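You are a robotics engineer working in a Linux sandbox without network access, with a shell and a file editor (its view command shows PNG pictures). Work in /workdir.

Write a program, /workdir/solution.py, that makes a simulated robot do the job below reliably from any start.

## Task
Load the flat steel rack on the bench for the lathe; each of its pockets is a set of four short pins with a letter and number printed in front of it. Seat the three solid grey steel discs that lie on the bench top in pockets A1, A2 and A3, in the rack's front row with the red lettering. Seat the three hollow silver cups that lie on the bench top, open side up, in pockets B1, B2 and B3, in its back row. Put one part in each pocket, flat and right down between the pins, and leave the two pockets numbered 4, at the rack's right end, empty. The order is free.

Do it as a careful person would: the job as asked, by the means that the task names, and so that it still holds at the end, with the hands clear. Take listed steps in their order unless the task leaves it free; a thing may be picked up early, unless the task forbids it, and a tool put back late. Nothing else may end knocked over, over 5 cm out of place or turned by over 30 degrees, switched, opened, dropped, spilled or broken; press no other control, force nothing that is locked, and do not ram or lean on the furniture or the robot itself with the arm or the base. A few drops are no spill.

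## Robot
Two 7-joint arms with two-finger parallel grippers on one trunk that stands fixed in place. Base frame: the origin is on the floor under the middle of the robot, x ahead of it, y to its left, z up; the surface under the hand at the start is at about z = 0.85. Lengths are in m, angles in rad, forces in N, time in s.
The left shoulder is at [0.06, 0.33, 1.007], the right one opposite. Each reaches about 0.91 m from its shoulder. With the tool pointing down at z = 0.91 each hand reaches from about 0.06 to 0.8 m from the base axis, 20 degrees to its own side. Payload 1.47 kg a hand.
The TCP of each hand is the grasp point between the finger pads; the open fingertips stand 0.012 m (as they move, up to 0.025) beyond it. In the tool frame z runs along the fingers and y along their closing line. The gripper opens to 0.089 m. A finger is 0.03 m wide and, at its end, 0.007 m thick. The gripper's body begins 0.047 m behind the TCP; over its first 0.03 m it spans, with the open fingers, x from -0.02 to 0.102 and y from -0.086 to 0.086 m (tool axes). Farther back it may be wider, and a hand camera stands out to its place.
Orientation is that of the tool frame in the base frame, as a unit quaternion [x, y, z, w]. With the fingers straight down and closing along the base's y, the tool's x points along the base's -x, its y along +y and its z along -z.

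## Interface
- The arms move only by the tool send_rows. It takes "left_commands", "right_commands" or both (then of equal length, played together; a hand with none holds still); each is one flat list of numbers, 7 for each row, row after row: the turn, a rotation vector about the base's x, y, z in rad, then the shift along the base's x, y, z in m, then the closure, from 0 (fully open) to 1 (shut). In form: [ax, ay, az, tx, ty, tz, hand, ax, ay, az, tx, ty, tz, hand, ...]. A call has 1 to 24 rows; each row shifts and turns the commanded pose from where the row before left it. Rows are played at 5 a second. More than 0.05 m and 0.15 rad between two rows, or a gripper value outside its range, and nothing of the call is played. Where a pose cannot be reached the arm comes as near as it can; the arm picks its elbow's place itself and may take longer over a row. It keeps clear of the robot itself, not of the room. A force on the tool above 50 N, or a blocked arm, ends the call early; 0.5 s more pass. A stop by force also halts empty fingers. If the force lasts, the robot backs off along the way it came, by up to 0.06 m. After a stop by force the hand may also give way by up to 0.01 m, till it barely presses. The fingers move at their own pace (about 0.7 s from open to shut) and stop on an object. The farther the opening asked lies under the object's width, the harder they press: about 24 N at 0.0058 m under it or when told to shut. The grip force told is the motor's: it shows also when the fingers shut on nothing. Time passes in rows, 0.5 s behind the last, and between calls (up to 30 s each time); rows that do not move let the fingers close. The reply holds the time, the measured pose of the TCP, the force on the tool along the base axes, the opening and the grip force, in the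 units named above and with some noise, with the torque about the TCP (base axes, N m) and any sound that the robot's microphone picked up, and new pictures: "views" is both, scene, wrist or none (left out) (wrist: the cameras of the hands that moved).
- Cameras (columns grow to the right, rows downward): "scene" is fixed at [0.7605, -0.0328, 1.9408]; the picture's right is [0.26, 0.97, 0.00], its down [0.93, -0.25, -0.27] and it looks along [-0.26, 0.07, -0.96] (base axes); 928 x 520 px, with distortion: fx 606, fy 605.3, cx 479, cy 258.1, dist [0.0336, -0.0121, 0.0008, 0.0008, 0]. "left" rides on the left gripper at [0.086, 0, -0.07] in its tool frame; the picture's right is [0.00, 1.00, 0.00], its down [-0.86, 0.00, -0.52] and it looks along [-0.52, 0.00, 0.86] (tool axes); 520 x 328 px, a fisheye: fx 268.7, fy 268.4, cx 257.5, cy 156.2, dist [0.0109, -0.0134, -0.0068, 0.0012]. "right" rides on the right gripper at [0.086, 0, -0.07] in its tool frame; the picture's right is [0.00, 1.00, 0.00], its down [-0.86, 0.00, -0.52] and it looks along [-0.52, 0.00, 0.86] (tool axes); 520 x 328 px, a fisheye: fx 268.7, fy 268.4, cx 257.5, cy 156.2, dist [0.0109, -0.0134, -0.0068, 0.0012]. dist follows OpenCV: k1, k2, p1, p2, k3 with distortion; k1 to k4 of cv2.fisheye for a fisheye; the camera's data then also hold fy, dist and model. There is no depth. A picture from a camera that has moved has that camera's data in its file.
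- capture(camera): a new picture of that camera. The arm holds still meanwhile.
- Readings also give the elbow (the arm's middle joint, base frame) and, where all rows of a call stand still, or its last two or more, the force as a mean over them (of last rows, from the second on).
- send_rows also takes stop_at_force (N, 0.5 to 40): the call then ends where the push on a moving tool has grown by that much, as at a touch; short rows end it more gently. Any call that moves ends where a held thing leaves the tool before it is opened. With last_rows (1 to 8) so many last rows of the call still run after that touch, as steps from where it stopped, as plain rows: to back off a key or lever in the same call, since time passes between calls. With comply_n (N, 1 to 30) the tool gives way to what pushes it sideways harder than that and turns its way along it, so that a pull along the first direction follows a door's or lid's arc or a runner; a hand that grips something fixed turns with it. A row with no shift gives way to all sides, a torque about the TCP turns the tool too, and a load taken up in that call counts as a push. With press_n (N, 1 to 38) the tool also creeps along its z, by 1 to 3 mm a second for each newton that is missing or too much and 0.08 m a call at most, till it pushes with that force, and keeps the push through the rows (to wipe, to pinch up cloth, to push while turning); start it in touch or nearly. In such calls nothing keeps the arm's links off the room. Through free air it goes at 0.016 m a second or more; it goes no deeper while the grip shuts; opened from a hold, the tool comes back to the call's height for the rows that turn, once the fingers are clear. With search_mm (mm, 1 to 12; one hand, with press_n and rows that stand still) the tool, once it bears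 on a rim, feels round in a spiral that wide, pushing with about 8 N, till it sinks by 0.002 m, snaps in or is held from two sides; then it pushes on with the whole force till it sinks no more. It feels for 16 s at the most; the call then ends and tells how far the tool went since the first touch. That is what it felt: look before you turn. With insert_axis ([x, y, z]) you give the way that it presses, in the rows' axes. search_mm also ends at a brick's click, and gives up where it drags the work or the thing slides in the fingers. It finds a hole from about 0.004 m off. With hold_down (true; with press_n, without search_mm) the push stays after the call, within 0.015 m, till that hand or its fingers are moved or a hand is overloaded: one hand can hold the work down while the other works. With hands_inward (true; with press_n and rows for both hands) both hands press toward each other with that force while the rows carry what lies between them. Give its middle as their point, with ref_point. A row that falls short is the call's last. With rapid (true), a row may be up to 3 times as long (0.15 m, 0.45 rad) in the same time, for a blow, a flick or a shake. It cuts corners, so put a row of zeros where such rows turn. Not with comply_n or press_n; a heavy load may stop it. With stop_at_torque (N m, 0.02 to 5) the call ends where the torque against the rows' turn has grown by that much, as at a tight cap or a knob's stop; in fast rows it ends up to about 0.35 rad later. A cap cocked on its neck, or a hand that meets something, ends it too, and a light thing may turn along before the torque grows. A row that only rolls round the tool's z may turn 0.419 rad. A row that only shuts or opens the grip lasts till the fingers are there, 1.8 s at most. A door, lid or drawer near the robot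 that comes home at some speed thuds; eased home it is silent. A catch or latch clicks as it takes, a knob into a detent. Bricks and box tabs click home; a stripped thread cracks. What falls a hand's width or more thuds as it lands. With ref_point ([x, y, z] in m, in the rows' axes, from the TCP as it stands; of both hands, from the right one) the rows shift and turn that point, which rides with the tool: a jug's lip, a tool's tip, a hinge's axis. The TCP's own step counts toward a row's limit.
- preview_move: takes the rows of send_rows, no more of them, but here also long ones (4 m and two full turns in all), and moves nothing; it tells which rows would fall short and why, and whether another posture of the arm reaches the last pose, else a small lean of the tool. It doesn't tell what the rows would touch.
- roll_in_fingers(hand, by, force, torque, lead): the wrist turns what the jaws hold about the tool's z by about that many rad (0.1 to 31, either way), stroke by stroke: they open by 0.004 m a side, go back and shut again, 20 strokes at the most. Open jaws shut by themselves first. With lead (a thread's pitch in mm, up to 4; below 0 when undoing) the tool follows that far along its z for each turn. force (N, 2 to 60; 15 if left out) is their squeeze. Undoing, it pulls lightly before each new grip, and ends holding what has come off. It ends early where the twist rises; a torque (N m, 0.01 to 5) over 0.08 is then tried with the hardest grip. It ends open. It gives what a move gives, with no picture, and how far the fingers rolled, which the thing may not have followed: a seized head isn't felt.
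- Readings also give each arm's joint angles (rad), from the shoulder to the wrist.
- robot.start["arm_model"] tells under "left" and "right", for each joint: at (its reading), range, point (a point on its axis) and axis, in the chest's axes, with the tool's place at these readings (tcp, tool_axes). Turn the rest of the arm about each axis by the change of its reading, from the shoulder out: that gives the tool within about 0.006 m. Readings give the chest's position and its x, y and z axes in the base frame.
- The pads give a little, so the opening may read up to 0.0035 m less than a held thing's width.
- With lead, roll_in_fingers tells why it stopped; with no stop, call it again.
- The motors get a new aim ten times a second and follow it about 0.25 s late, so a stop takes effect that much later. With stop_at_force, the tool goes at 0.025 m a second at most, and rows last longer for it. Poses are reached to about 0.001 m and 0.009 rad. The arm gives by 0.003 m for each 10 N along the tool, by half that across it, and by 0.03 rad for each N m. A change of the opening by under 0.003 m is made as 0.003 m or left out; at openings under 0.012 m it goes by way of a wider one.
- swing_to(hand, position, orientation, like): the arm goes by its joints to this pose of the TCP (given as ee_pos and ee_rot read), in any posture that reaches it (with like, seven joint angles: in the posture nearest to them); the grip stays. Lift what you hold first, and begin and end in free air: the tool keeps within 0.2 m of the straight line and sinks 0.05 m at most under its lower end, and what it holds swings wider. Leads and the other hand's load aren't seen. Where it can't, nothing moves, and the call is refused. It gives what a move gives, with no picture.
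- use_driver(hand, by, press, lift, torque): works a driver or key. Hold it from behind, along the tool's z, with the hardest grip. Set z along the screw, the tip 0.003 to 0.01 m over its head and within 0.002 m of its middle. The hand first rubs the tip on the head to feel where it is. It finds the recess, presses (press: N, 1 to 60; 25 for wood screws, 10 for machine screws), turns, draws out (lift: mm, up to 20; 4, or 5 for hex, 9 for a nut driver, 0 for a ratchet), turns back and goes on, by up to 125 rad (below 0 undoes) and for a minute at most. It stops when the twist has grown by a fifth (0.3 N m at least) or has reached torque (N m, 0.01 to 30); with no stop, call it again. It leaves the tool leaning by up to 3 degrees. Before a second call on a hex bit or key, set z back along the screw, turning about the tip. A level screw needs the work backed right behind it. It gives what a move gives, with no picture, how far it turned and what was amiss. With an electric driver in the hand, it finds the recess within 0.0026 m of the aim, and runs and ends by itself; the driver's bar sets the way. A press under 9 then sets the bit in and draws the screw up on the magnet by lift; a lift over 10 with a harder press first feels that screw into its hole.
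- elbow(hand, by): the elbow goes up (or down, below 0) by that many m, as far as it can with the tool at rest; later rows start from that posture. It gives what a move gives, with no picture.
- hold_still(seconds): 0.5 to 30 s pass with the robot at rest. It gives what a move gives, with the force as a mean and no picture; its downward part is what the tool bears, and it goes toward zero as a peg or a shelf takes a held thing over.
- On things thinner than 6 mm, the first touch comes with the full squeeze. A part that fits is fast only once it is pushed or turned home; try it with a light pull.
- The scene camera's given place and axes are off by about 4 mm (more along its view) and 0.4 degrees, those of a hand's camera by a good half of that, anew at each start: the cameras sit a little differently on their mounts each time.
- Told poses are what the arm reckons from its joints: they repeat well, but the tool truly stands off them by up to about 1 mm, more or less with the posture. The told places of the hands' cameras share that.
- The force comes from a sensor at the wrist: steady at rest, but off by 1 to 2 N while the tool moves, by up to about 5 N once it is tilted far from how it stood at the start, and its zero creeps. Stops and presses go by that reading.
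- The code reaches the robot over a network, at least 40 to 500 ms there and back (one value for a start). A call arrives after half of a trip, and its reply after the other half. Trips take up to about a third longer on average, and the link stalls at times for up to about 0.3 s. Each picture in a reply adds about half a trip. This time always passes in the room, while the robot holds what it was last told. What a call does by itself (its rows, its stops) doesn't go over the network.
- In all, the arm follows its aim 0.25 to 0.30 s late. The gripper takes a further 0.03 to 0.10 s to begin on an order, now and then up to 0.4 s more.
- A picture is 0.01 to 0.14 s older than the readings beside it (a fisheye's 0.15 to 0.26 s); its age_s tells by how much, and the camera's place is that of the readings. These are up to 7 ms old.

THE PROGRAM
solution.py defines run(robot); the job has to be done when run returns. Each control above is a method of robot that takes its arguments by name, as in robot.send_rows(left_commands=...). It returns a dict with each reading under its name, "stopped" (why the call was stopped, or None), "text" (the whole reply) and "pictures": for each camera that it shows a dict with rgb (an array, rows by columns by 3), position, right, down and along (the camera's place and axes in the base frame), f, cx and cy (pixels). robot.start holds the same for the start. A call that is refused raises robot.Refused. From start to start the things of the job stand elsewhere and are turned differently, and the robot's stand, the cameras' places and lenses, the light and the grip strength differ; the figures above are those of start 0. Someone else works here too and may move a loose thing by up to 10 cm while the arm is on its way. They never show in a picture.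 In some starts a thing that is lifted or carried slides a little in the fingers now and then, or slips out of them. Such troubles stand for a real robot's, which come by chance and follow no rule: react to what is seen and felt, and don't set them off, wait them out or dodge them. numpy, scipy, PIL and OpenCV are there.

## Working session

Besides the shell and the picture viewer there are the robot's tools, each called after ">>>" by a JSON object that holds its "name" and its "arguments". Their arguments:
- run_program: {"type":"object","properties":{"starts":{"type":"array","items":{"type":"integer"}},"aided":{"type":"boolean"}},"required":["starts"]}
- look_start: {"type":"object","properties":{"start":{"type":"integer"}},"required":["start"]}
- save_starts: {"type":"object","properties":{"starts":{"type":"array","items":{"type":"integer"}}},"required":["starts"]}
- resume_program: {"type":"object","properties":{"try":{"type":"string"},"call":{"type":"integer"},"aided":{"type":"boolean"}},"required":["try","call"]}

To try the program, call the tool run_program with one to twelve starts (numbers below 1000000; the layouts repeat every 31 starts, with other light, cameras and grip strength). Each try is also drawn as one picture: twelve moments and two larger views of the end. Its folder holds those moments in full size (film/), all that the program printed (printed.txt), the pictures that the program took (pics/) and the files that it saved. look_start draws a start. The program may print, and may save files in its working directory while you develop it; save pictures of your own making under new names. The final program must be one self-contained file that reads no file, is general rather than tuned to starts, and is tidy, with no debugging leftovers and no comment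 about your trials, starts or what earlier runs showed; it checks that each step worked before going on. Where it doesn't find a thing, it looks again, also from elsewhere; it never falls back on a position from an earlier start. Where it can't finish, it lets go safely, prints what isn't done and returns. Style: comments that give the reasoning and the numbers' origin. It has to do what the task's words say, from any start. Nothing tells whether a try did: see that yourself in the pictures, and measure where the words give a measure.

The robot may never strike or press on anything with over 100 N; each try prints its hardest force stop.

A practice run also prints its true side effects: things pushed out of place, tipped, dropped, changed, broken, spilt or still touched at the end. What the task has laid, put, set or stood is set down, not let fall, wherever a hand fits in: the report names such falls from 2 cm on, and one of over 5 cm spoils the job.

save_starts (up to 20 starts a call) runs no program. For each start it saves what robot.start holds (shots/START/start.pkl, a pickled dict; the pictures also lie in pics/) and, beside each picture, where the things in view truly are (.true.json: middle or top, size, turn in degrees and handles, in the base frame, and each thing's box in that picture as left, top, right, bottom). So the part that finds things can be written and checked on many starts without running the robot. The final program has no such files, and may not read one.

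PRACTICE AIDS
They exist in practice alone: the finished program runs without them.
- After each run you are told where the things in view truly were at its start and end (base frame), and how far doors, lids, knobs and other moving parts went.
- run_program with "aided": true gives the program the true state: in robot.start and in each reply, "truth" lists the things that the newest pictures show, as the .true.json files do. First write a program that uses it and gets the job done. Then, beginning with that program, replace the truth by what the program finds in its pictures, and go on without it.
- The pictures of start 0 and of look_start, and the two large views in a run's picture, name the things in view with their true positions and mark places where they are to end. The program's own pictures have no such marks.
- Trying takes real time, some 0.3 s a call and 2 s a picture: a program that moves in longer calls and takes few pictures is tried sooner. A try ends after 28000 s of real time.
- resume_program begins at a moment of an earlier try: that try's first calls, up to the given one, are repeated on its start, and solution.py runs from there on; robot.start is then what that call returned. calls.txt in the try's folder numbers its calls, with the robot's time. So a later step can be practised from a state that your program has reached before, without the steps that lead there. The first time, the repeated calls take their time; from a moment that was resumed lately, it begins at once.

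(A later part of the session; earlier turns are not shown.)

```bash
cd /workdir; sed -n 330,760p dev/core.py
```

```text
def bore_shape(eye):
    """The edges that a cup has and a disc has not: the bore's chamfer and its floor."""
    top, depth = HEIGHT["cup"] / 2, HEIGHT["cup"] - CUP_FLOOR
    if eye[2] < top + 0.3 * size(eye[:2]):
        return np.zeros((2, 0, 3))
    floor = BORE_RADIUS * ROUND + (top - depth) * UP
    in_mouth = floor + (eye - floor) * depth / (eye[2] - top + depth)
    return arcs((BORE_RADIUS + CHAMFER, top, True), (BORE_RADIUS, top - CHAMFER, ROUND @ eye < BORE_RADIUS),
                (BORE_RADIUS, top - depth, size(in_mouth[:, :2]) < BORE_RADIUS - 0.002))


def disc_shape(eye):
    return body_shape(eye, HEIGHT["disc"] / 2)


def cup_shape(eye):
    return np.concatenate([body_shape(eye, HEIGHT["cup"] / 2), bore_shape(eye)], axis=1)


SHAPES = {"disc": disc_shape, "cup": cup_shape}


def scores(views, shape, pose, shifts=np.zeros((1, 3))):
    """How well the shape lies on the pictures' edges, for each shift of the pose."""
    total = np.zeros(len(shifts))
    for view in views:
        outline = shape(to_local(pose, view.origin))
        if len(outline[0]):
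            pixels = view.project(to_world(pose, outline[0]) + shifts[:, None])
            total += view.match(pixels, view.trace(pose, outline)[1]).mean(1)
    return total / len(views)


def nearest_edges(view, pixels, normals, reach):
    """Along each normal: how far off the best edge lies (pixels), and how clear it is."""
    steps = np.arange(-reach - 1, reach + 1.01, 0.5)
    gx, gy = (sample(image, pixels[:, None] + steps[:, None] * normals[:, None]) for image in (view.gx, view.gy))
    nx, ny = normals.T[..., None, None]
    across, along = ((gx * nx + gy * ny) ** 2).sum(-1), ((gy * nx - gx * ny) ** 2).sum(-1)
    edge = np.sqrt(across)
    inner = edge[:, 1:-1]
    crest = (inner >= edge[:, :-2]) & (inner > edge[:, 2:]) & (across > 2 * along)[:, 1:-1]
    merit = crest * np.sqrt(inner) * np.exp(-0.5 * (steps[1:-1] / reach) ** 2)
    best = merit.argmax(1) + 1
    before, peak, after = (edge[np.arange(len(best)), best + i] for i in (-1, 0, 1))
    found = (merit.max(1) > 0) & view.shows(pixels, reach + 1)
    gap = steps[best] + 0.25 * (after - before) / np.maximum(2 * peak - before - after, 1e-6)
    return found * gap, found * peak ** 2 / (peak ** 2 + (2 * FAINT) ** 2)


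def fit(views, shape, start, spread, reaches):
    """Draw a shape onto the nearest edges, looking for them within each reach (pixels) in turn.

    spread tells how far each value of the pose may well be from the start.
    Returns the pose and the share of the outline that then lies on an edge.
    """
    pose, stiffness = start.copy(), np.asarray(spread, float) ** -2
    for reach in reaches:
        rows = []
        for view in views:
            outline = shape(to_local(pose, view.origin))
            pixels, normals = view.trace(pose, outline)
            moves = [((view.project(to_world(pose + nudge, outline[0])) - pixels) * normals).sum(1) / 1e-5
                     for nudge in 1e-5 * np.eye(6)]
            rows.append(np.column_stack([*nearest_edges(view, pixels, normals, reach), *moves])[view.shows(pixels)])
        rows = np.concatenate(rows)
        gap, weight, slope = rows[:, 0], rows[:, 1], rows[:, 2:]
        step = np.zeros(6)
        for _ in range(5):  # least squares, reweighted to shed the edges of other things
            trust = 0.25 * weight / (1 + ((gap - slope @ step) / (0.3 * reach)) ** 2) ** 2
            step = np.linalg.solve(slope.T @ (trust[:, None] * slope) + np.diag(stiffness),
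                                   slope.T @ (trust * gap) + stiffness * (start - pose))
        pose += step
    return pose, weight[np.abs(gap - slope @ step) < 1].sum() / max(len(rows), 1)


def locate(views, kind, guesses, span, depth, tilt=0.03):
    """The best pose of a part within span (level) and depth (along the line of sight) of
    any guess, and its score. The space is scanned before fitting, as a fit alone
    may settle on the wrong one of a part's many concentric edges."""
    shape, starts = SHAPES[kind], []
    sight = guesses[0][:3] - views[0].origin
    step = size(sight) / 110  # about 2.5 pixels, the width of an edge
    shifts = grid((span, step), (span, step), (depth, 2.5 * step)) @ [RIGHT, AHEAD, sight / size(sight)]
    for guess in guesses:
        merit = scores(views, shape, guess, shifts) - 0.03 * size(shifts) / size([span, depth])
        starts += [(merit[i], guess + np.r_[shifts[i], 0, 0, 0]) for i in np.argsort(-merit)[:3]]
    starts.sort(key=lambda start: -start[0])
    poses = [fit(views, shape, start, [0.003, 0.003, 0.003, tilt, tilt, 1], [2, 1.5, 1.5])[0]
             for _, start in starts[:3 + len(guesses) // 8]]
    return max(((pose, scores(views, shape, pose)[0]) for pose in poses), key=lambda found: found[1])


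def redness(view, rack):
    """How much red print stands in front of the front row's pockets."""
    patch = grid((0.012, 0.002), (0.008, 0.002), (0, 1)) - 0.044 * AHEAD
    points = np.array([POCKETS[f"A{i}"] + patch for i in range(1, 5)])
    colour = sample(view.rgb, view.project(to_world(rack, points)))
    red = (colour[..., 0] - colour[..., 1]) / (colour.mean(-1) + 10)
    return np.median(np.percentile(red, 90, axis=1) - np.percentile(red, 10, axis=1))


def search_rack(view):
    """The rack's pose in the base frame, from its 32 pins and red lettering, or None."""
    cell, reach, margin = 0.002, 375, 125  # 0.75 m round the space ahead, and half a rack
    plan = Plan(view, np.array([0.55, 0, PLATE_IN_BASE + PIN_HEIGHT / 2]), (reach + margin) * cell, cell)
    pins = cv2.GaussianBlur(plan.rings(PIN_RADIUS + 0.001, 0.002), (0, 0), 0.7)
    best, width = (-1.0, None), 2 * reach + 1
    for angle in np.radians(np.arange(0, 180, 1.5)):
        total = np.zeros((width, width), np.float32)
        for x, y, _ in margin + np.rint(PINS @ turn(angle * UP).T / cell).astype(int):
            total += pins[y:y + width, x:x + width]
        row, column = np.unravel_index(total.argmax(), total.shape)
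        if total[row, column] > best[0]:
            best = total[row, column], np.r_[plan.points[margin + row, margin + column, :2], PLATE_IN_BASE, 0, 0, angle]
    rack, share = fit([view], rack_shape, best[1], [0.01, 0.01, 0.006, 1e-4, 1e-4, 0.03], [3, 2, 1.5, 1.5])
    # The pins look the same turned half round; the lettering does not.
    rack = max((rack, rack - np.pi * np.eye(6)[5]), key=lambda pose: redness(view, pose))
    return rack if share > EDGES_MET and redness(view, rack) > 0.1 else None


def fit_rack(view, span):
    """The pose of a rack that stands within span of the view's origin, or None."""
    shifts = grid((span, 0.0015), (span, 0.0015), (span / 4, 0.003))
    start = pose_at(shifts[scores([view], rack_shape, np.zeros(6), shifts).argmax()])
    rack, share = fit([view], rack_shape, start, [0.005, 0.005, 0.004, 0.006, 0.006, 0.015], [4, 3, 2, 1.5, 1.5])
    return rack if share > EDGES_MET else None


def in_work_space(points):
    """On the rack or on the bench before it. Round things that stand beside or behind
    the rack belong to the lathe's other equipment and are left alone."""
    x, y = points[..., 0], points[..., 1]
    return (off_plate(points) < RADIUS) | ((y < -0.1) & (y > -0.385) & (np.abs(x) < 0.56))


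def parts_in_scene(view):
    """Parts on the bench, likeliest first. This camera is too far off to be sure of a cup by
    its bore alone, but a disc's face is also even where a cup is full of reflections."""
    plan = Plan(view, np.array([0, -0.15, BENCH + HEIGHT["cup"]]), 0.6, 0.0015)
    found = []
    for top in plan.tops(plan.rings(RADIUS - CHAMFER / 2, 0.001) * in_work_space(plan.points), 0.38, 10):
        start, face = pose_at(top - HEIGHT["cup"] / 2 * UP), view.face(top).mean(-1)
        pose, share = fit([view], disc_shape, start, [0.003, 0.003, 1e-4, 1e-4, 1e-4, 1], [2, 1.5, 1.5])
        hollow = face.std() > 0.075 * face.mean() and scores([view], bore_shape, pose)[0] > 0.4
        if share > EDGES_MET:
            found.append((share, Part("cup" if hollow else "disc", pose)))
    return [part for _, part in sorted(found, key=lambda item: -item[0])]


def identify(views, pose, tilt):
    """The part whose outside fits this pose, and its score. A disc's outline fits a cup
    too, but then the edges of a bore show within it."""
    pose, score = locate(views, "disc", [pose], 0.002, 0.003, tilt)
    if scores(views, bore_shape, pose)[0] < SEEN:
        return Part("disc", pose), score
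    pose, score = locate(views, "cup", [pose], 0.002, 0.003, tilt)
    return Part("cup", pose), score


def flat_parts(view, spot):
    """The parts that a hand camera sees lying flat on the bench round a spot. Only those
    that it sees whole and fairly steeply from above are taken."""
    plan = Plan(view, np.r_[spot[:2], BENCH + HEIGHT["cup"]], 0.18, 0.001)
    allowed = in_work_space(plan.points) & (off_plate(plan.points) > 0)
    parts = []
    for top in plan.tops(plan.rings(RADIUS - CHAMFER / 2, 0.001) * allowed, 0.15, 6):
        whole = view.shows(view.project(top + RADIUS * ROUND)).mean() > 0.85
        if whole and size((top - view.origin)[:2]) < 0.13 and off_plate(top) > RADIUS:
            part, score = identify([view], pose_at(top - HEIGHT["cup"] / 2 * UP), 0.03)
            # One picture gives the distance poorly, but the height of a flat part is known.
            sight = part.pose[:3] - view.origin
            part.pose = pose_at(view.origin + sight * (BENCH + part.rise - view.origin[2]) / sight[2])
            if score > (SEEN if size((top - spot)[:2]) < RADIUS / 2 else SURE) and all(
                    size(part.pose[:3] - other.pose[:3]) > 1.5 * RADIUS for other in parts):
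                parts.append(part)
    return parts


def resting_poses(middle, known, step):
    """How a fallen part may lie near a place: flat, on its side, or propped up by 0.75 rad at
    most, in these steps; with its lowest point on the bench, on the plate or on pins."""
    near_rack = off_plate(middle) < 2 * RADIUS
    propped = near_rack or any(size((middle - part.pose[:3])[:2]) < 3 * RADIUS for part in known)
    floors = [BENCH] * int(off_plate(middle) > -RADIUS) + [0.0] * int(near_rack)
    tilts = [np.zeros(3), *np.pi / 2 * level(np.arange(0, np.pi, step / 4))]
    for ring in range(1, int(0.76 / step) + 1) if propped else ():
        tilts.extend(ring * step * level(np.arange(6 * ring) * np.pi / (3 * ring)))
    for floor, tilt in [*product(floors, tilts), *[(PIN_HEIGHT, np.zeros(3))] * int(near_rack)]:
        pose = np.r_[middle[:2], floor, tilt]
        yield pose + Part("disc", pose).rise * np.eye(6)[2]


def has_room(pose, known, shifts=np.zeros((1, 3))):
    """For each shift of a pose, whether a part could lie there: in the work space, and reaching
    no further into a known part than the 6 mm that both poses together may be off."""
    probes = np.concatenate([radius * ROUND[::step] + z * UP
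                             for radius, step in ((0.027, 5), (0.012, 15)) for z in (-0.01, 0.01)])
    points, room = to_world(pose, probes) + shifts[:, None], in_work_space(pose[:3] + shifts)
    for part in known:
        if size(part.pose[:3] - pose[:3]) < 4 * RADIUS:
            local = to_local(part.pose, points)
            room &= ((size(local[..., :2]) > 0.027) | (np.abs(local[..., 2]) > 0.011)).all(1)
    return room


def try_poses(views, kind, middles, span, step, known):
    """Try every resting pose within span of these places. Returns the best, best first, each as
    (part, score, share of its outline that lies on edges)."""
    def thinned(eye):
        return SHAPES[kind](eye)[:, ::3]

    # An edge still scores when it is missed by 1.2 mm, which is half of this step.
    shifts, starts, found = grid((span, 0.0024), (span, 0.0024), (0, 1)), [], []
    for middle in middles:
        here = []
        for pose in resting_poses(middle, known, step):
            free = shifts[has_room(pose, known, shifts)]
            if len(free):
                start = pose + np.r_[free[scores(views, thinned, pose, free).argmax()], 0, 0, 0]
                here.append((scores(views, SHAPES[kind], start)[0], start))
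        starts += sorted(here, key=lambda start: -start[0])[:max(6, 20 // len(middles))]
    for _, start in sorted(starts, key=lambda start: -start[0])[:60]:
        pose, share = fit(views, SHAPES[kind], start, [0.003, 0.003, 0.0015, 0.1, 0.1, 1], [3, 2, 1.5, 1.5])
        if has_room(pose, known)[0]:
            found.append((Part(kind, pose), scores(views, SHAPES[kind], pose)[0], share))
    return sorted(found, key=lambda item: -item[1] - item[2])


def stray_part(views, spot, half, known):
    """A part within half of a spot that is not known yet, however it lies, or None. It is
    sought coarsely by its outside; then finely, where several views settle height and tilt."""
    places = []
    for rough, _, _ in try_poses(views, "disc", spot + grid((half, 0.05), (half, 0.05), (0, 1)), 0.024, 0.3, known):
        if all(size(rough.pose[:2] - place[:2]) > 0.012 for place in places):
            places.append(rough.pose[:3])
    for place, kind in product(places[:3], ("cup", "disc")):
        for part, score, share in try_poses(views, kind, [place], 0.017, 0.15, known)[:1]:
            if score > SURE and share > EDGES_MET and (kind == "disc" or scores(views, bore_shape, part.pose)[0] > SEEN):
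                return part
    return None


# ------------------------------------------------------------------------- arms

class Arm:
    """One arm with its camera, moved in the rack's frame as that camera sees it."""

    def __init__(self, robot, side):
        self.robot, self.side, self.reading = robot, side, robot.start
        self.sign = 1 if side == "left" else -1
        self.shoulder_in_base = np.add(robot.start["chest position"], robot.start["arm_model"][side]["point"][0])
        self.frame = np.array([0, 0, PLATE_IN_BASE, 0, 0, -np.pi / 2])  # until the rack is found
        self.mount = None  # correction of the camera's place, in its own axes
        self.closure, self.parked = 0.0, False

    def read(self, name):
        return np.asarray(self.reading[f"{self.side}_{name}"], float)

    @property
    def position(self):
        return to_local(self.frame, self.read("ee_pos"))

    @property
    def axes(self):
        return axes_of(self.frame).T @ Rotation.from_quat(self.read("ee_rot")).as_matrix()

    @property
    def shoulder(self):
        return to_local(self.frame, self.shoulder_in_base)

    @property
    def holds_part(self):
        """The opening may read 3.5 mm under a held thing's width."""
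        return self.closure == 1 and abs(self.read("grip_width") - 2 * RADIUS + 0.002) < 0.005

    def bearing(self, point):
        return heading_of(point - self.shoulder)

    def stretch(self, position, axes):
        """The distance from shoulder to wrist that a pose of the tool takes."""
        line = position - WRIST_BACK * axes[:, 2] - self.shoulder
        aside = line - (line @ axes[:, 2]) * axes[:, 2]
        return size(line - WRIST_ASIDE * aside / size(aside))

    def strain(self, position, axes):
        """By how much a pose lies too far from the shoulder or, less gravely, too near."""
        stretch = self.stretch(position, axes)
        return max(stretch - STRETCH_MAX, 0.1 * (STRETCH_MIN - stretch), 0.0)

    def send(self, steps, **options):
        """Play (turn, shift) steps; returns why they were stopped, or None."""
        to_base = axes_of(self.frame)
        rows = np.array([[*to_base @ spin, *to_base @ shift, self.closure] for spin, shift in steps])
        for some in np.array_split(rows, -(-len(rows) // 24)):
            self.reading = self.robot.send_rows(**{f"{self.side}_commands": some.ravel().tolist()}, **options)
            if self.reading["stopped"]:
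                break
        return self.reading["stopped"]

    def shift(self, vector, step, **options):
        count = int(size(vector) / step) + 1
        return self.send([(np.zeros(3), vector / count)] * count, **options)

    def move(self, goal, axes, step=0.04, round_shoulder=False, **options):
        """Go to a pose in a straight line or round the shoulder; a stop or a miss is a setback."""
        start, start_axes = self.position, self.axes
        sweep = swing = 0.0
        if round_shoulder:
            # The last joint cannot turn right round, so the hand turns the way that unwinds it.
            first, last = self.bearing(start), self.bearing(goal)
            wound = first + self.sign * self.read("joint angles")[6]
            sweep = last - first
            swing = last + wrap(heading_of(axes[:, 0]) - last) - wound - wrap(heading_of(start_axes[:, 0]) - wound)
        rest = turn_between(start_axes, turn(-swing * UP) @ axes)
        line = self.shoulder + turn(-sweep * UP) @ (goal - self.shoulder) - start
        length = size(line) + abs(sweep) * max(size((point - self.shoulder)[:2]) for point in (start, goal))
        count = int(max(length / step, (abs(swing) + size(rest)) / 0.135)) + 1
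        poses = [(self.shoulder + turn(t * sweep * UP) @ (start + t * line - self.shoulder),
                  turn(t * swing * UP) @ turn(t * rest) @ start_axes) for t in np.linspace(0, 1, count + 1)]
        stopped = self.send([(turn_between(a[1], b[1]), b[0] - a[0]) for a, b in zip(poses, poses[1:])], **options)
        if stopped:
            raise Setback(f"the {self.side} hand was {stopped}")
        if size(self.position - goal) > 0.008 or size(turn_between(self.axes, axes)) > 0.06:
            raise Setback(f"the {self.side} hand did not get where it was sent")

    def jaws(self, closure):
        self.closure = closure
        self.send([(np.zeros(3), np.zeros(3))])

    def rise(self):
        if self.position[2] < LOOKOUT - 0.005:
            self.shift((LOOKOUT - self.position[2]) * UP, 0.03)

    def hub(self, bearing):
        """A circle round the shoulder that keeps the hand short of everything tall on the bench."""
        return np.r_[self.shoulder[:2], 0.24] + 0.33 * level(np.pi / 2 + bearing)

    def park(self, aside=1.3):
        """Swing out to the side, clear of the other hand and of the scene camera's view."""
        if not self.parked:
            self.rise()
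            self.move(self.hub(self.bearing(self.position)), self.axes)
        self.parked = False
        self.move(self.hub(self.sign * aside), tool(self.sign * aside, 0), round_shoulder=True)
        self.parked = True

    def travel(self, goal):
        """Take the empty hand to a place at the lookout height."""
        self.closure = AJAR
        if self.parked:
            self.parked = False
            self.move(self.hub(self.bearing(goal)), tool(), round_shoulder=True)
        self.rise()
        if self.position[1] > LANE and size((goal - self.position)[:2]) > 0.15:
            # Tall things stand on both sides of the rack: leave it by the front.
            self.move(np.array([self.position[0], LANE, self.position[2]]), tool())
        self.move(goal, tool())

    def rest(self):
        self.reading = self.robot.hold_still(seconds=0.5)

    def look(self):
        """A view from this hand, taken at rest because its pictures lag by up to 0.26 s."""
        self.rest()
        view = View(self.robot.capture(camera=self.side)["pictures"][self.side]).refer_to(self.frame)
        if self.mount is not None:
            view.origin, view.axes = view.origin + self.mount[0] @ view.axes, self.mount[1] @ view.axes
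        return view

    def look_at(self, spot):
        """A view from straight above a spot, or from as near to that as the arm reaches."""
        goal = np.array([spot[0], spot[1] - CAMERA_AHEAD, LOOKOUT])
        while self.stretch(goal, tool()) > STRETCH_MAX - 0.01:
            goal -= 0.01 * level(np.pi / 2 + self.bearing(goal))
        self.travel(goal)
        return self.look()

    def calibrate(self):
        """Look at the rack. It is level and of known height, so what it seems to be off by
        in these respects is the camera's error; the rest corrects the rack's place."""
        near_end = np.clip(self.shoulder[0], -0.06, 0.06)
        for x in (near_end, 2 * near_end, 0.0):
            view = self.look_at(np.array([x, -0.05]))
            rack = fit_rack(view, 0.018)
            if rack is not None:
                unlevel = turn([rack[3], rack[4], 0.0])
                middle = view.origin + (rack[:3] - view.origin) @ unlevel
                self.mount = view.axes @ (-middle[2] * UP), view.axes @ unlevel @ view.axes.T
                self.frame = np.r_[to_world(self.frame, middle)[:2], PLATE_IN_BASE, 0, 0, self.frame[5] + rack[5]]
                return
        raise Setback(f"the {self.side} hand's camera does not see the rack")


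class Hold:
    """How a part lies in the fingers: its foot and its axis in the tool's frame."""

    def __init__(self, part, position, axes):
        self.kind = part.kind
        self.foot, self.axis = (part.foot - position) @ axes, part.axis @ axes

    def part(self, arm):
        axis = arm.axes @ self.axis
        return Part(self.kind, pose_at(arm.position + arm.axes @ self.foot + HEIGHT[self.kind] / 2 * axis, axis))

    def tool_for(self, foot):
        """The tool's pose that stands the part upright there, the fingers closing along the rows.
        The flat pads leave the part free to tilt only about their closing line."""
        axes = tool(0, np.clip(np.arctan2(self.axis[0], -self.axis[2]), *LEAN_LIMITS))
        return foot - axes @ self.foot, axes


# The gripper when ajar, as points of its tool frame: the inner and outer side of each
# fingertip, the fingers flaring outward, and the underside of the body.
GRIPPER = np.array(
    [[x, side * y, z] for side in (-1, 1) for x in np.linspace(-0.015, 0.015, 7)
     for y, z in ((0.031, 0.021), (0.038, 0.021), (0.045, 0.021), (0.031, 0.012), (0.038, 0.012),
                  (0.048, 0.01), (0.054, -0.005), (0.066, -0.022), (0.086, -0.047))]
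    + [[x, y, -0.047] for x in (-0.02, 0.04, 0.102) for y in np.linspace(-0.086, 0.086, 7)])


def crowding(points, others):
    """By how much these points lack 10 mm of room to the sides or 3 mm below."""
    height, beside = points[:, 2], off_plate(points)
    below = np.minimum(height - BENCH, np.maximum(height, beside))
    gaps = [np.maximum(size(points[:, None, :2] - PINS[:, :2]).min(1) - PIN_RADIUS / np.cos(np.pi / 6),
                       height - PIN_HEIGHT),
            # Whatever stands beside the rack is taken to begin at its front line, 55 mm high.
            np.max([0.04 - beside, -PLATE_HALF[1] - points[:, 1], height - BENCH - 0.055], axis=0)]
```

```bash
cd /workdir; sed -n 760,1180p dev/core.py
```

```text
            np.max([0.04 - beside, -PLATE_HALF[1] - points[:, 1], height - BENCH - 0.055], axis=0)]
    for other in others:
        local = to_local(other.pose, points)
        gaps.append(np.maximum(size(local[:, :2]) - RADIUS, np.abs(local[:, 2]) - HEIGHT[other.kind] / 2))
    gap = np.min(gaps)
    return max(0.010 - gap, 0) + 3 * max(0.002 - gap, 0) + 3 * max(0.003 - below.min(), 0)


def near_path(point, path):
    """Level distance from a point to a path."""
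    return min(size((np.linspace(a, b, 50) - point)[:, :2]).min() for a, b in zip(path, path[1:]))


# -------------------------------------------------------------------------- job

class Job:
    def __init__(self, robot):
        self.robot = robot
        self.arms = [Arm(robot, "left"), Arm(robot, "right")]
        self.rack = None  # in the base frame, as first seen
        self.parts = []
        self.hold = None

    # ---- knowing where things are

    def loose(self, kind):
        """The parts still to be seated, but for any that six grips have failed on."""
        return [part for part in self.parts if part.kind == kind and not part.done and len(part.failed) < 6]

    def empty(self, kind):
        return [pocket for pocket in WANTED[kind]
                if not any(part.kind == kind and part.sits_in(pocket) for part in self.parts)]

    def lacking(self, kind):
        return len(self.empty(kind)) - len(self.loose(kind))

    def others(self, part):
        return [other for other in self.parts if other is not part]

    def listed_at(self, seen):
        """The listed part that a sighting must be, as two parts cannot share that space."""
        return next((part for part in self.parts if size(part.pose[:3] - seen.pose[:3]) < 0.8 * RADIUS), None)

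    def use(self, arm):
        """One hand works at a time, so the two can never meet."""
        for other in self.arms:
            if other is not arm and not other.parked:
                other.park()
        if arm.mount is None:
            arm.calibrate()

    def nearest_arm(self, spot):
        arm = min(self.arms, key=lambda arm: size(arm.shoulder[:2] - spot[:2]))
        self.use(arm)
        return arm

    def scene(self, aside=1.3):
        for arm in self.arms:
            arm.park(aside)
        self.robot.hold_still(seconds=0.5)
        return View(self.robot.capture(camera="scene")["pictures"]["scene"])

    def rack_views(self):
        """Views to seek the rack in: from above with the arms aside, then from each hand."""
        yield self.scene()
        yield self.scene(aside=1.7)
        for arm in self.arms:
            for bearing in (-0.6 * arm.sign, 0.0, 0.6 * arm.sign):
                arm.move(arm.hub(bearing), tool(bearing, 0.7), round_shoulder=True)
                arm.rest()
                yield View(self.robot.capture(camera=arm.side)["pictures"][arm.side])
            arm.park()

    def refer_to(self, rack):
        self.rack = rack
        for arm in self.arms:
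            arm.frame = np.r_[rack[:2], PLATE_IN_BASE, 0, 0, rack[5]]

    def survey(self):
        """Find the rack, and the parts as far as the scene camera shows them."""
        rack = search_rack(View(self.robot.start["pictures"]["scene"]))
        if rack is not None:  # tells where "aside" is
            self.refer_to(rack)
        for view in self.rack_views():
            rack = search_rack(view)
            if rack is not None:
                self.refer_to(rack)
                if view.lens["model"] != "fisheye":
                    self.parts = parts_in_scene(view.refer_to(rack))[:6]
                return
        raise Setback("the rack is not to be seen")

    def note(self, view, spot):
        """List the parts that lie flat on the bench round a spot; returns those not listed before."""
        new = []
        for seen in flat_parts(view, spot):
            part = self.listed_at(seen)
            if part is None:
                new.append(seen)
            elif not part.done:
                part.pose = seen.pose
                if size((seen.pose[:3] - view.origin)[:2]) < 0.08:  # from aside, a rim's glare may pass for a bore
                    part.kind = seen.kind
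        self.parts += new
        return new

    def find(self, arm, kind, spot):
        """Look round a spot for a part that is not listed, at best of this kind, and list it."""
        def unlikeness(part):
            return size(part.pose[:2] - spot[:2]) + 0.1 * (part.kind != kind)

        view, half = arm.look_at(spot), 0.1
        part = min((part for part in self.note(view, spot) if unlikeness(part) < 0.13), key=unlikeness, default=None)
        if part is not None:
            if all(size(part.pose[:2] - other.pose[:2]) > 2 * RADIUS + 0.002 for other in self.others(part)):
                return part
            self.parts.remove(part)  # it touches another part, so it may not lie flat after all
            spot, half = part.pose[:3], 0.0
        views = [view] + [arm.look_at(spot + [x, -0.025, 0]) for x in (-0.05, 0.05)]
        part = stray_part(views, spot, half, self.parts) or part
        if part is not None:
            if part.on_side:
                part = self.read_end(arm, kind, part)
            self.parts.append(part)
        return part

    def read_end(self, arm, kind, part):
        """From above, the two ends of a part on its side look alike, so look at the far one.
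        If no bore shows there, it is the part that is sought, and a cup is open at the near end."""
        far = part.axis * np.copysign(1, part.axis[1])
        arm.travel(np.r_[part.pose[:2], LOOKOUT])
        arm.move(part.pose[:3] + (RADIUS + HOVER) * UP, tool(heading_of(far), LEAN_LIMITS[0]), 0.02)
        seen, _ = identify([arm.look()], pose_at(part.pose[:3], far), 0.05)
        arm.rise()
        if seen.kind == "cup" or kind == "disc":
            return Part(seen.kind, pose_at(part.pose[:3], far))
        return Part(kind, pose_at(part.pose[:3], -far))

    def refind(self, arm, listed):
        """A part is listed anew where it is seen, or not at all."""
        self.parts.remove(listed)
        part = self.find(arm, listed.kind, listed.pose[:3])
        if part is not None:
            part.failed = listed.failed
        return part

    def search(self, kind):
        """Seek a part of this kind: among those that the scene camera shows and that are not listed,
        among those that may have been taken for the other kind, and then all over."""
        lacking = self.lacking(kind)
        unlisted = [seen for seen in parts_in_scene(self.scene().refer_to(self.rack)) if not self.listed_at(seen)]
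        doubtful = [part for other in WANTED if other != kind for part in self.loose(other)]
        surplus = [part for part in doubtful if self.lacking(part.kind) < 0]
        for spot in [part.pose[:3] for part in surplus + unlisted + doubtful]:
            self.note(self.nearest_arm(spot).look_at(spot), spot)
            if self.lacking(kind) < lacking:
                return True
        for spot in SEARCH_SPOTS:
            self.find(self.nearest_arm(spot), kind, spot)
            if self.lacking(kind) < lacking:
                return True
        return False

    # ---- planning

    def route(self, start, goal):
        """From the bench a part goes along the lane and then straight in, to be over the
        pins for as short a way as can be."""
        if off_plate(start) < RADIUS or off_plate(goal) > 0:
            return [start, goal]
        return [start, np.array([goal[0], LANE, 0.0]), goal]

    def passed(self, part, goal):
        """The parts that the load or the fingers go over on the way."""
        path = self.route(part.foot, goal)
        return [other for other in self.others(part) if near_path(other.foot, path) < 2 * RADIUS + 0.02]

    def next_move(self, kind):
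        """Pair parts and pockets from left to right, which keeps both within one arm's reach.
        A part astray on the rack goes first, then the one with the freest way."""
        parts, pockets = self.loose(kind), self.empty(kind)
        cost = [[(part.foot[0] - POCKETS[pocket][0]) ** 2 for pocket in pockets] for part in parts]
        pairs = [(parts[i], pockets[j]) for i, j in zip(*linear_sum_assignment(cost))]
        return min(pairs, key=lambda pair: (len(pair[0].failed) // 3, off_plate(pair[0].foot) > RADIUS,
                                            len(self.passed(pair[0], POCKETS[pair[1]]))))

    def arm_for(self, part, pocket):
        def effort(arm):
            there, here = (point + GRIP + (HEIGHT[part.kind] / 2 + HOVER) * UP for point in (POCKETS[pocket], part.foot))
            return (100 * arm.strain(here, tool()) + 30 * arm.strain(there, tool())
                    + max(arm.stretch(here, tool()), arm.stretch(there, tool())) + 0.05 * arm.parked)
        return min(self.arms, key=effort)

    def plan_grip(self, arm, part):
        """The tool's axes, and the TCP from the part's middle, that give the fingers most room.

        The usual grip is preferred; where that is crowded the hand turns about the part's
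        axis, grips it higher up or leans otherwise.
        """
        if part.on_side:
            # Taken at one limit of the lean and set down at the other, it turns 74 degrees
            # towards upright, and settles flat when the fingers open.
            open_ahead = part.axis[1] > 0
            axes = tool(heading_of(part.axis if open_ahead else -part.axis), LEAN_LIMITS[not open_ahead])
            return axes, -0.011 * axes[:, 2]
        tilted, others = axes_of(part.pose) if part.tilt > 0.08 else np.eye(3), self.others(part)
        best = np.inf, None, None
        for heading in np.linspace(-1.6, 1.6, 33):
            for lean in (LEAN, 0.1):
                axes = tilted @ tool(heading, lean)
                for higher in (0.0, 0.005, 0.010):
                    offset = tilted @ turn(heading * UP) @ (GRIP * [1, lean / LEAN, 1] + higher * UP)
                    place = part.pose[:3] + offset
                    points = place + GRIPPER @ axes.T
                    cost = (crowding(np.concatenate([points, points + 0.012 * tilted[:, 2]]), others)
                            + 3 * max(arm.strain(place + up * tilted[:, 2], axes) for up in (0, HOVER))
                            + 0.002 * abs(heading) + 0.5 * higher + 0.02 * (LEAN - lean)
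                            + 0.05 * max(abs(heading - arm.bearing(place)) - 2.0, 0)  # the last joint's range
                            + sum(0.01 * max(1 - abs(heading - tried) / 0.5, 0) for tried in part.failed))
                    if cost < best[0]:
                        best = cost, axes, offset
        return best[1:]

    def free_spot(self, part):
        """A clear place before the rack, where both hands reach if that can be."""
        middle = np.mean([arm.shoulder[0] for arm in self.arms])
        spots = grid((0.3, 0.02), (0.04, 0.02), (0, 1)) + [0, -0.21, BENCH]
        room = np.full(len(spots), 0.15 if part.on_side else 0.11)  # all that the gripper needs
        for other in self.others(part):
            room = np.minimum(room, size((spots - other.foot)[:, :2]))
        return spots[np.argmax(room - 0.1 * np.abs(spots[:, 0] - middle))]

    # ---- handling

    def follow(self, arm, part):
        """Look at a part from close by; returns how far it is from where it was thought to be."""
        pose, score = locate([arm.look()], part.kind, [part.pose], 0.014, 0.003)
        if score < SEEN:
            raise Setback(f"the {part.kind} is no longer where it was seen")
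        moved, part.pose = size(pose[:2] - part.pose[:2]), pose
        return moved

    def pick(self, arm, part):
        axes, offset = self.plan_grip(arm, part)
        outward = part.axis if part.tilt > 0.08 and not part.on_side else UP
        height = part.pose[2]  # kept from the overview, as the close looks tell it less well
        on_bench = part.foot[2] < BENCH + 0.004

        def grip_place():
            return np.r_[part.pose[:2], height] + offset

        try:
            arm.move(np.r_[(grip_place() + HOVER * outward)[:2], LOOKOUT], axes)
            # Aim, look and aim again, until two looks agree: the part may have been moved.
            for looks in range(8):
                arm.move(grip_place() + HOVER * outward, axes, 0.02)
                if self.follow(arm, part) < 0.001 and looks > 0:
                    break
            else:
                raise Setback(f"the {part.kind} keeps moving")
            arm.move(grip_place(), axes, 0.005, stop_at_force=TOUCH)
            if self.follow(arm, part) > 0.004:
                raise Setback(f"the {part.kind} is not between the fingers")
            hold = Hold(part, arm.position, arm.axes)
            arm.jaws(1)
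            if not arm.holds_part:
                raise Setback(f"the fingers did not close on the {part.kind}")
        except Setback:
            part.failed.append(heading_of(axes[:, 0]))
            arm.jaws(AJAR)
            arm.shift(max(HOVER - (arm.position - grip_place()) @ outward, 0) * outward, 0.01)
            raise
        self.hold = hold
        if not on_bench:  # draw it out from between the pins along its own axis
            arm.shift(0.02 * outward, 0.005, stop_at_force=25)

    def carry(self, arm, part, goal):
        """Take the held part to just above a place, low over whatever lies on the way."""
        height = HEADROOM + max([PIN_HEIGHT] + [other.highest for other in self.passed(part, goal)])
        way = self.route(part.foot, goal)[1:]
        arm.move(arm.position + max(height - self.hold.part(arm).lowest, 0) * UP, arm.axes, 0.012)
        for point in way:
            arm.move(*self.hold.tool_for(np.r_[point[:2], height]), 0.025)

    def sight(self, arm, part):
        """Measure the held part and the rack in one picture; returns the rack's seeming pose."""
        view = arm.look()
        if not arm.holds_part:
            raise Setback(f"the {part.kind} has left the fingers")
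        expected = self.hold.part(arm).pose
        pose, score = locate([view], part.kind, [expected], 0.009, 0.01, tilt=0.06)
        if score < SEEN + 0.1:  # it may have swung about the fingers' closing line
            guesses = [expected + np.r_[0, 0, 0, angle * arm.axes[:2, 1], 0] for angle in (0, -0.15, 0.15, -0.3, 0.3)]
            pose, score = locate([view], part.kind, guesses, 0.014, 0.015, tilt=0.1)
        rack = fit_rack(view, 0.003)
        if score < SEEN or rack is None:
            raise Setback(f"the held {part.kind} cannot be seen against the pins")
        part.pose = pose
        self.hold = Hold(part, arm.position, arm.axes)
        return rack

    def lower(self, arm, depth):
        """Down by about that depth, the last of it slowly, until something bears the part."""
        if not (depth > 0.005 and arm.shift((0.004 - depth) * UP, 0.003, stop_at_force=TOUCH)):
            arm.shift(-0.012 * UP, 0.001, stop_at_force=TOUCH)

    def seat(self, arm, part, pocket):
        for attempt in range(4):
            for _ in range(5):
                rack = self.sight(arm, part)
                goal = to_world(rack, POCKETS[pocket])
                if size((goal - part.foot)[:2]) < 0.0007 and part.tilt < 0.04 + 0.02 * attempt:
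                    break
                position, axes = self.hold.tool_for(goal + (PIN_HEIGHT + HEADROOM / 2) * UP)
                arm.move(position, axes, 0.01)
            self.lower(arm, self.hold.part(arm).foot[2] - goal[2])
            rack = self.sight(arm, part)
            foot = to_local(rack, part.foot)
            if size((foot - POCKETS[pocket])[:2]) < 0.004 and foot[2] < PIN_HEIGHT / 2:
                return
            arm.shift(max(PIN_HEIGHT + HEADROOM / 2 - foot[2], 0.003) * UP, 0.005)
        raise Setback(f"the {part.kind} does not go down into {pocket}")

    def release(self, arm):
        self.hold = None
        arm.jaws(AJAR)
        arm.shift(HOVER * UP, 0.012)

    def set_down(self, arm, part):
        """Put on the bench what is still held, open the hand and see where the part is."""
        arm.rest()
        part.pose = self.hold.part(arm).pose
        try:
            if arm.holds_part:
                self.carry(arm, part, self.free_spot(part))
        finally:
            part.pose = self.hold.part(arm).pose
            if arm.read("grip_width") > 0.003 and arm.read("gripper_force") > 5:
                self.lower(arm, part.lowest - BENCH)
            self.release(arm)
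        self.refind(arm, part)

    def load(self, listed, pocket):
        arm = self.arm_for(listed, pocket)
        self.use(arm)
        part = self.refind(arm, listed)
        if part is None or part.done or part.kind != listed.kind or size(part.pose[:2] - listed.pose[:2]) > 0.03:
            return  # things are not as they were thought to be: plan anew
        self.pick(arm, part)
        try:
            if part.on_side:
                raise Setback(f"the {part.kind} lay on its side and has to be laid flat first")
            if arm.strain(*self.hold.tool_for(POCKETS[pocket] + (PIN_HEIGHT + HEADROOM) * UP)) > 0.004:
                raise Setback(f"{pocket} is out of reach with this hand and grip")
            self.carry(arm, part, POCKETS[pocket])
            self.seat(arm, part, pocket)
        except (Setback, self.robot.Refused):
            self.set_down(arm, part)
            raise
        self.release(arm)
        self.confirm(part, [arm.look()])

    def confirm(self, part, views):
        """A part counts as seated only if it is seen so; else it is sought anew."""
        part.pose, score = locate(views, part.kind, [part.pose], 0.005, 0.006, tilt=0.06)
        if score < SEEN or not part.done:
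            print(f"Looking again: a {part.kind} is not seen flat in its pocket")
            self.refind(self.nearest_arm(part.pose), part)

    def inspect(self):
        """Look at each pocket from its left and its right, which gives a part's height well."""
        spots = [np.array([x, 0.01, 0.0]) for x in (0.11, 0.0, -0.11, -0.22)]
        views = [self.nearest_arm(spot).look_at(spot) for spot in spots]
        for part in [part for part in self.parts if part.done]:
            self.confirm(part, sorted(views, key=lambda view: size(view.origin - part.pose[:3]))[:2])

    def missing(self):
        return [f"{kind} in {pocket}" for kind in WANTED for pocket in self.empty(kind)]

    def fill(self, kind):
        """Seat the parts of one kind. One that is unaccounted for is sought first, as it may
        lie in the way of the others."""
        worth_seeking = True
        for _ in range(20):
            try:
                if worth_seeking and self.lacking(kind) > 0:
                    worth_seeking = self.search(kind)
                elif self.loose(kind) and self.empty(kind):
                    self.load(*self.next_move(kind))
                else:
                    return
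            except (Setback, self.robot.Refused) as setback:
                print(f"Trying again: {setback}")

    def work(self):
        self.survey()
        for _ in range(3):
            for kind in WANTED:
                self.fill(kind)
            self.inspect()
            if not self.missing():
                return

    def withdraw(self):
        for arm in self.arms:
            try:
                if not arm.parked:
                    arm.park()
            except (Setback, self.robot.Refused) as setback:
                print(f"Not parked: {setback}")


def run(robot):
    job = Job(robot)
    try:
        job.work()
    except (Setback, robot.Refused) as setback:
        print(f"Giving up: {setback}")
    job.withdraw()
    missing = job.missing()
    print("Not done: " + ", ".join(missing) if missing else "All six parts are seated.")
```

```bash
cd /workdir; cat dev/mk.sh dev/wrap.py dev/drop.py dev/sv.py; ls runs
```

```text
#!/bin/bash
# mk.sh            -> logged version;  mk.sh SEED NDROPS -> drop test
cd /workdir
cat dev/core.py dev/wrap.py > solution.py
if [ -n "$1" ]; then echo "SEED, NDROPS = $1, $2" >> solution.py; cat dev/drop.py >> solution.py; fi
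python3 -c "import solution"


# ======================= DEV WRAPPER =======================
import pickle as _pk, time as _time, traceback as _tb
np.set_printoptions(precision=1, suppress=True, linewidth=200)
_L = dict(f=None, truth=None, views=[], F=None, clock=0, job=None, n=0, calls=0, limit=520)
def _log(*a):
    print(f"[{_L['calls']} {_L['clock']:.1f}]", *a, file=_L['f'], flush=True)
def _true():
    if not _L['truth'] or _L['F'] is None: return []
    return [('cup' if 'cup' in t['name'] else 'disc', to_local(_L['F'], np.array(t['centre'], float)), t['tilt'])
            for t in _L['truth'] if t['name'] in ('steel billet', 'turned bearing cup')]
def _fmt(kind, pose):
    s = f"{kind} {pose[:3]*1000} t{np.degrees(pose[3:5])}"
    T = _true()
    if T:
        k, c, tilt = min(T, key=lambda t: size(t[1] - pose[:3]))
        s += f" <{k} err {(pose[:3]-c)*1000} tilt {tilt}>"
    return s
class _Robot:
    def __init__(s, r):
        s._r = r; s.start = dict(r.start); s.Refused = r.Refused
        if 'arm_model' not in s.start or 'scene' not in s.start.get('pictures', {}):
            s.start.update(r.hold_still(seconds=0.5)); c = r.capture(camera='scene')
            s.start['pictures'] = c['pictures']; s.start['truth'] = c.get('truth', [])
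            s.start['arm_model'] = dict(left=dict(point=[[0.06, 0.33, 0]]), right=dict(point=[[0.06, -0.33, 0]]))
            s.start.setdefault('chest position', [0, 0, 1.007])
        for t in s.start.get('truth', []):
            if t['name'] == 'rack pocket a1':
                y = np.radians(t['yaw']); o = np.array(t['top']) + 0.165 * level(y) + 0.05 * level(y + np.pi / 2)
                _L['F'] = np.r_[o, 0, 0, y]
    def __getattr__(s, name):
        def call(**kw):
            _L['calls'] += 1
            if _L['calls'] > _L['limit']: raise RuntimeError('dev call limit')
            try: r = getattr(s._r, name)(**kw)
            except s.Refused as e:
                _log('REFUSED', name, e); raise
            _L['clock'] = r.get('clock', _L['clock'])
            if name == 'capture':
                _L['truth'] = r.get('truth'); _L['n'] += 1
            if name == 'send_rows':
                h = 'left' if 'left_commands' in kw else 'right'
                ex = [l for l in r['text'].split('\n') if l and not l.startswith(('left', 'right', 'clock', 'chest', 'truth'))]
                _log('   rows', h, len(kw[h + '_commands']) // 7, {k: v for k, v in kw.items() if 'commands' not in k} or '', r[h + '_ee_pos'], 'q', np.array(r[h + '_joint angles']), 'F', r[h + '_force'], r[h + '_grip_width'], r[h + '_gripper_force'], '!!' + str(ex)[:300] if ex else '')
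            return r
        return call
def _wrap(owner, name, show):
    f = owner[name] if isinstance(owner, dict) else getattr(owner, name)
    def g(*a, **k):
        _L['depth'] = _L.get('depth', 0) + (name in ('flat_parts', 'stray_part')); t0 = _time.process_time()
        try: r = f(*a, **k)
        except Setback as e:
            if name in ('load', 'survey', 'search', 'inspect'): _log('SETBACK', name, e)
            raise
        finally: _L['depth'] -= (name in ('flat_parts', 'stray_part'))
        m = show(r, *a, **k)
        if m: _log(name, m, f'({_time.process_time()-t0:.1f}s)')
        return r
    if isinstance(owner, dict): owner[name] = g
    else: setattr(owner, name, g)
def _look(v, arm):
    _L['views'].append(dict(n=_L['n'], side=arm.side, pic=v.lens, origin=v.origin, axes=v.axes, true=_true(), tcp=arm.position, tool=arm.axes, frame=arm.frame, F=_L['F'], caller=_tb.extract_stack()[-4].name + '/' + _tb.extract_stack()[-3].name))
    return f"#{_L['n']} {arm.side} {arm.position*1000}"
_G = globals()
_wrap(_G, 'locate', lambda r, *a, **k: None if _L['depth'] and len(a[0]) == 1 else f"{r[1]:.2f} " + _fmt(a[1], r[0]))
_wrap(_G, 'fit_rack', lambda r, *a: 'None' if r is None else str(r * 1000))
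_wrap(_G, 'search_rack', lambda r, *a: 'None' if r is None else str(r * 1000))
_wrap(_G, 'flat_parts', lambda r, v, *a: '; '.join(f"{scores([v],SHAPES[p.kind],p.pose)[0]:.2f} " + _fmt(p.kind, p.pose) for p in r) or 'none')
_wrap(_G, 'parts_in_scene', lambda r, *a: '; '.join(_fmt(p.kind, p.pose) for p in r) or 'none')
_wrap(_G, 'stray_part', lambda r, *a: 'None' if r is None else _fmt(r.kind, r.pose))
_wrap(Arm, 'look', _look)
_wrap(Job, 'read_end', lambda r, *a: _fmt(r.kind, r.pose))
_wrap(Job, 'free_spot', lambda r, *a: str(r * 1000))
_wrap(Job, 'next_move', lambda r, *a: '=========== ' + _fmt(r[0].kind, r[0].pose) + ' -> ' + r[1])
_wrap(Job, 'plan_grip', lambda r, *a: f"heading {heading_of(r[0][:,0]):.2f} z {r[0][:,2]*100} offset {r[1]*1000}")
for _n in ('load', 'survey', 'search', 'inspect'): _wrap(Job, _n, lambda r, *a: 'ended')
_run = run
def run(robot):
    _L['f'] = open('log.txt', 'w')
    try: _run(_Robot(robot))
    except Exception:
        _log(_tb.format_exc()); raise
    finally: _pk.dump(_L['views'], open('views.pkl', 'wb'))

# ======================= DEV DROP TEST =======================
_rng = np.random.default_rng([SEED, int(_time.time() * 1000) % 100000])
_drops = dict(cup=0, disc=0)
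_L['limit'] = 700
_carry = Job.carry
def _dropping(self, arm, part, goal):
    from_bench = off_plate(part.foot) > RADIUS
    if off_plate(goal) > 0 or _drops[part.kind] >= NDROPS or not from_bench:
        return _carry(self, arm, part, goal)
    _drops[part.kind] += 1
    y = _rng.uniform(-0.12, goal[1] + 0.005) if part.kind == 'disc' else _rng.uniform(goal[1] - 0.06, goal[1] + 0.006)
    _carry(self, arm, part, np.array([goal[0] + _rng.normal() * 0.004, LANE, 0.0]))
    n = int((y - LANE) / 0.025) + 1
    to_base = axes_of(arm.frame); step = to_base @ ((y - LANE) / n * AHEAD)
    rows = [[0, 0, 0, *step, 1]] * n + [[0, 0, 0, 0, 0, 0, 0.1]] * 1
    arm.closure = 0.1
    arm.reading = arm.robot.send_rows(**{arm.side + '_commands': np.ravel(rows).tolist()})
    _log('DROP at', y)
    raise Setback('test drop')
Job.carry = _dropping
import sys,pickle,numpy as np
sys.path.insert(0,'/workdir/dev')
from mont import mont
V={v['n']:v for v in pickle.load(open(f'/workdir/runs/{sys.argv[1]}/views.pkl','rb'))}
ns=[int(x) for x in sys.argv[2].split(',')]
mont([V[n]['pic']['rgb'][:,:,::-1] for n in ns],'/workdir/dev/m.png',3,1.25,[f"{n} {V[n]['caller']}" for n in ns])
003_start5
004_start21
004_start5
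004_start6
005_start0
005_start2
006_start0
006_start21
006_start5
006_start6
007_start1
008_start1
009_start1
010_start6
010_start9
011_start12
011_start3
```

```bash
cd /workdir; grep -nE "next_move|DROP|SETBACK|stray_part|plan_grip|left the tool|REFUSED" runs/011_start12/log.txt | cut -c1-220 | head -60; sed -n 165,200p runs/011_start12/calls.txt
```

```text
10:[7 19.1] next_move =========== cup [  20.  -165.     1.5] t[-0.  0.] <cup err [0.  0.  0.5] tilt 0> -> B3 (0.0s)
18:[14 37.3] plan_grip heading -0.00 z [  0.   34.3 -93.9] offset [ 0. -5. 15.] (0.4s)
33:[28 60.2] DROP at 0.0224987179793973
44:[41 75.7] stray_part cup [55.5 -0.1 25. ] t[25.8 -0. ] <cup err [-0.5 -0.1  0. ] tilt 25> (33.4s)
45:[41 75.7] SETBACK load test drop
46:[41 75.7] next_move =========== cup [55.5 -0.1 25. ] t[25.8 -0. ] <cup err [-0.5 -0.1  0. ] tilt 25> -> B3 (0.0s)
54:[50 116.3] stray_part cup [55.5  0.4 24.9] t[27.  -0.4] <cup err [-0.5  0.4 -0.1] tilt 25> (28.5s)
55:[50 116.3] plan_grip heading 0.00 z [  0.6  73.2 -68.1] offset [ -0.1 -11.3  11.1] (0.2s)
99:[86 197.7] next_move =========== cup [-139.9 -164.7    1.5] t[ 0. -0.] <cup err [0.1 0.3 0.5] tilt 0> -> B2 (0.0s)
105:[91 205.8] plan_grip heading -0.00 z [  0.   34.3 -93.9] offset [ 0. -5. 15.] (0.4s)
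120:[105 228.5] DROP at -0.006110014417420083
131:[118 243.9] stray_part cup [-54.8  -0.   24.9] t[-24.4   0.9] <cup err [ 0.2 -0.  -0.1] tilt 25> (25.0s)
132:[118 243.9] SETBACK load test drop
133:[118 243.9] next_move =========== cup [-54.8  -0.   24.9] t[-24.4   0.9] <cup err [ 0.2 -0.  -0.1] tilt 25> -> B2 (0.0s)
141:[127 280.2] stray_part cup [-54.7   0.8  22.6] t[-21.8   0.4] <cup err [ 0.3  0.8 -2.4] tilt 25> (23.3s)
142:[127 280.2] plan_grip heading -0.00 z [  -0.7   -3.  -100. ] offset [ 0.2  4.6 25.1] (0.2s)
174:[154 344.9] next_move =========== cup [-300.4 -164.4    1.5] t[ 0. -0.] <cup err [-0.4  0.6  0.5] tilt 0> -> B1 (0.0s)
180:[159 352.7] plan_grip heading -0.00 z [  0.   34.3 -93.9] offset [ 0. -5. 15.] (0.2s)
195:[173 375.6] DROP at -0.002534466805351362
206:[186 392.4] stray_part cup [-165.9   -1.1   25.2] t[-25.7   0. ] <cup err [ 0.1 -0.1  0.2] tilt 26> (25.8s)
207:[186 392.4] SETBACK load test drop
208:[186 392.4] next_move =========== cup [-165.9   -1.1   25.2] t[-25.7   0. ] <cup err [ 0.1 -0.1  0.2] tilt 26> -> B1 (0.0s)
216:[195 429.8] stray_part cup [-166.    -1.3   24.9] t[-26.   -0.2] <cup err [ 0.  -0.3 -0.1] tilt 26> (33.5s)
217:[195 429.8] plan_grip heading 0.28 z [ -9.8 -11.8 -98.8] offset [ 1.4  4.5 20.1] (0.2s)
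221:[198 464.5] SETBACK load the right hand did not get where it was sent
222:[198 464.5] next_move =========== cup [-166.    -1.3   24.9] t[-26.   -0.2] <cup err [ 0.  -0.3 -0.1] tilt 26> -> B1 (0.0s)
230:[207 477.3] stray_part cup [-166.    -1.3   25. ] t[-25.9   0.1] <cup err [ 0.  -0.3 -0. ] tilt 26> (30.1s)
231:[207 477.3] plan_grip heading 0.47 z [-16.6 -13.9 -97.6] offset [ 2.4  7.  24.4] (0.2s)
235:[210 512.4] SETBACK load the right hand did not get where it was sent
236:[210 512.4] next_move =========== cup [-166.    -1.3   25. ] t[-25.9   0.1] <cup err [ 0.  -0.3 -0. ] tilt 26> -> B1 (0.0s)
244:[219 524.5] stray_part cup [-166.3   -0.7   25. ] t[-24.6   1.2] <cup err [-0.3  0.3 -0. ] tilt 26> (31.2s)
245:[219 524.5] plan_grip heading 0.73 z [-26.6 -17.3 -94.8] offset [ 3.9  3.1 15. ] (0.2s)
249:[222 560.1] SETBACK load the right hand did not get where it was sent
250:[222 560.1] next_move =========== cup [-166.3   -0.7   25. ] t[-24.6   1.2] <cup err [-0.3  0.3 -0. ] tilt 26> -> B1 (0.0s)
258:[231 572.7] stray_part cup [-166.3   -0.4   22.7] t[-22.8   0.8] <cup err [-0.3  0.6 -2.3] tilt 26> (33.2s)
259:[231 572.7] plan_grip heading 0.19 z [ -8.2  -5.4 -99.5] offset [ 1.3  3.2 20.3] (0.2s)
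263:[234 608.5] SETBACK load the right hand did not get where it was sent
264:[234 608.5] next_move =========== cup [-166.3   -0.4   22.7] t[-22.8   0.8] <cup err [-0.3  0.6 -2.3] tilt 26> -> B1 (0.0s)
272:[243 618.9] stray_part cup [-166.2   -0.2   22.8] t[-22.4   0.5] <cup err [-0.2  0.8 -2.2] tilt 26> (30.6s)
273:[243 618.9] plan_grip heading 0.47 z [-17.4  -7.9 -98.2] offset [ 2.6  5.5 24.8] (0.2s)
277:[246 653.6] SETBACK load the right hand did not get where it was sent
278:[246 653.6] next_move =========== cup [-166.2   -0.2   22.8] t[-22.4   0.5] <cup err [-0.2  0.8 -2.2] tilt 26> -> B1 (0.0s)
286:[255 664.0] stray_part cup [-166.5   -0.9   25. ] t[-24.7   1.1] <cup err [-0.5  0.1 -0. ] tilt 26> (36.3s)
287:[255 664.0] plan_grip heading -0.00 z [ -1.9  -8.1 -99.7] offset [ 0.3  1.7 15.7] (0.2s)
291:[258 698.9] SETBACK load the right hand did not get where it was sent
323:[292 774.3] stray_part None (48.2s)
331:[301 816.0] stray_part None (22.1s)
339:[310 849.7] stray_part None (23.3s)
347:[319 885.8] stray_part None (58.0s)
355:[328 928.9] stray_part None (59.1s)
364:[338 971.5] stray_part None (83.6s)
372:[347 1012.4] stray_part None (41.2s)
380:[356 1054.8] stray_part None (54.7s)
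391:[368 1106.5] stray_part None (76.5s)
399:[377 1147.5] stray_part None (40.5s)
407:[386 1189.2] stray_part None (40.8s)
415:[395 1230.6] stray_part None (33.2s)
417:[395 1230.6] next_move =========== disc [ 286.4 -131.5    2.1] t[0. 0.] <disc err [-0.6 -0.5  0.1] tilt 0> -> A3 (0.0s)
424:[401 1273.6] plan_grip heading -0.00 z [  0.   34.3 -93.9] offset [ 0. -5. 15.] (0.4s)
431:[407 1284.2] SETBACK load the disc is no longer where it was seen
165 361.3 s hold_still
166 361.6 s capture
167 364.6 s send_rows
168 366.0 s hold_still
169 366.4 s capture
170 368.8 s send_rows
171 370.6 s send_rows
172 373.0 s send_rows
173 375.6 s send_rows
174 376.9 s hold_still
175 378.7 s send_rows
176 380.4 s send_rows
177 381.7 s send_rows
178 383.3 s send_rows
179 384.7 s hold_still
180 385.1 s capture
181 386.8 s send_rows
182 388.2 s hold_still
183 388.5 s capture
184 391.0 s send_rows
185 392.4 s hold_still
186 392.9 s capture
187 421.1 s send_rows
188 422.4 s hold_still
189 422.9 s capture
190 424.7 s send_rows
191 426.1 s hold_still
192 426.4 s capture
193 428.3 s send_rows
194 429.8 s hold_still
195 430.1 s capture
196 462.2 s send_rows
197 463.4 s send_rows
198 464.5 s send_rows
199 467.1 s send_rows
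200 468.5 s hold_still
```

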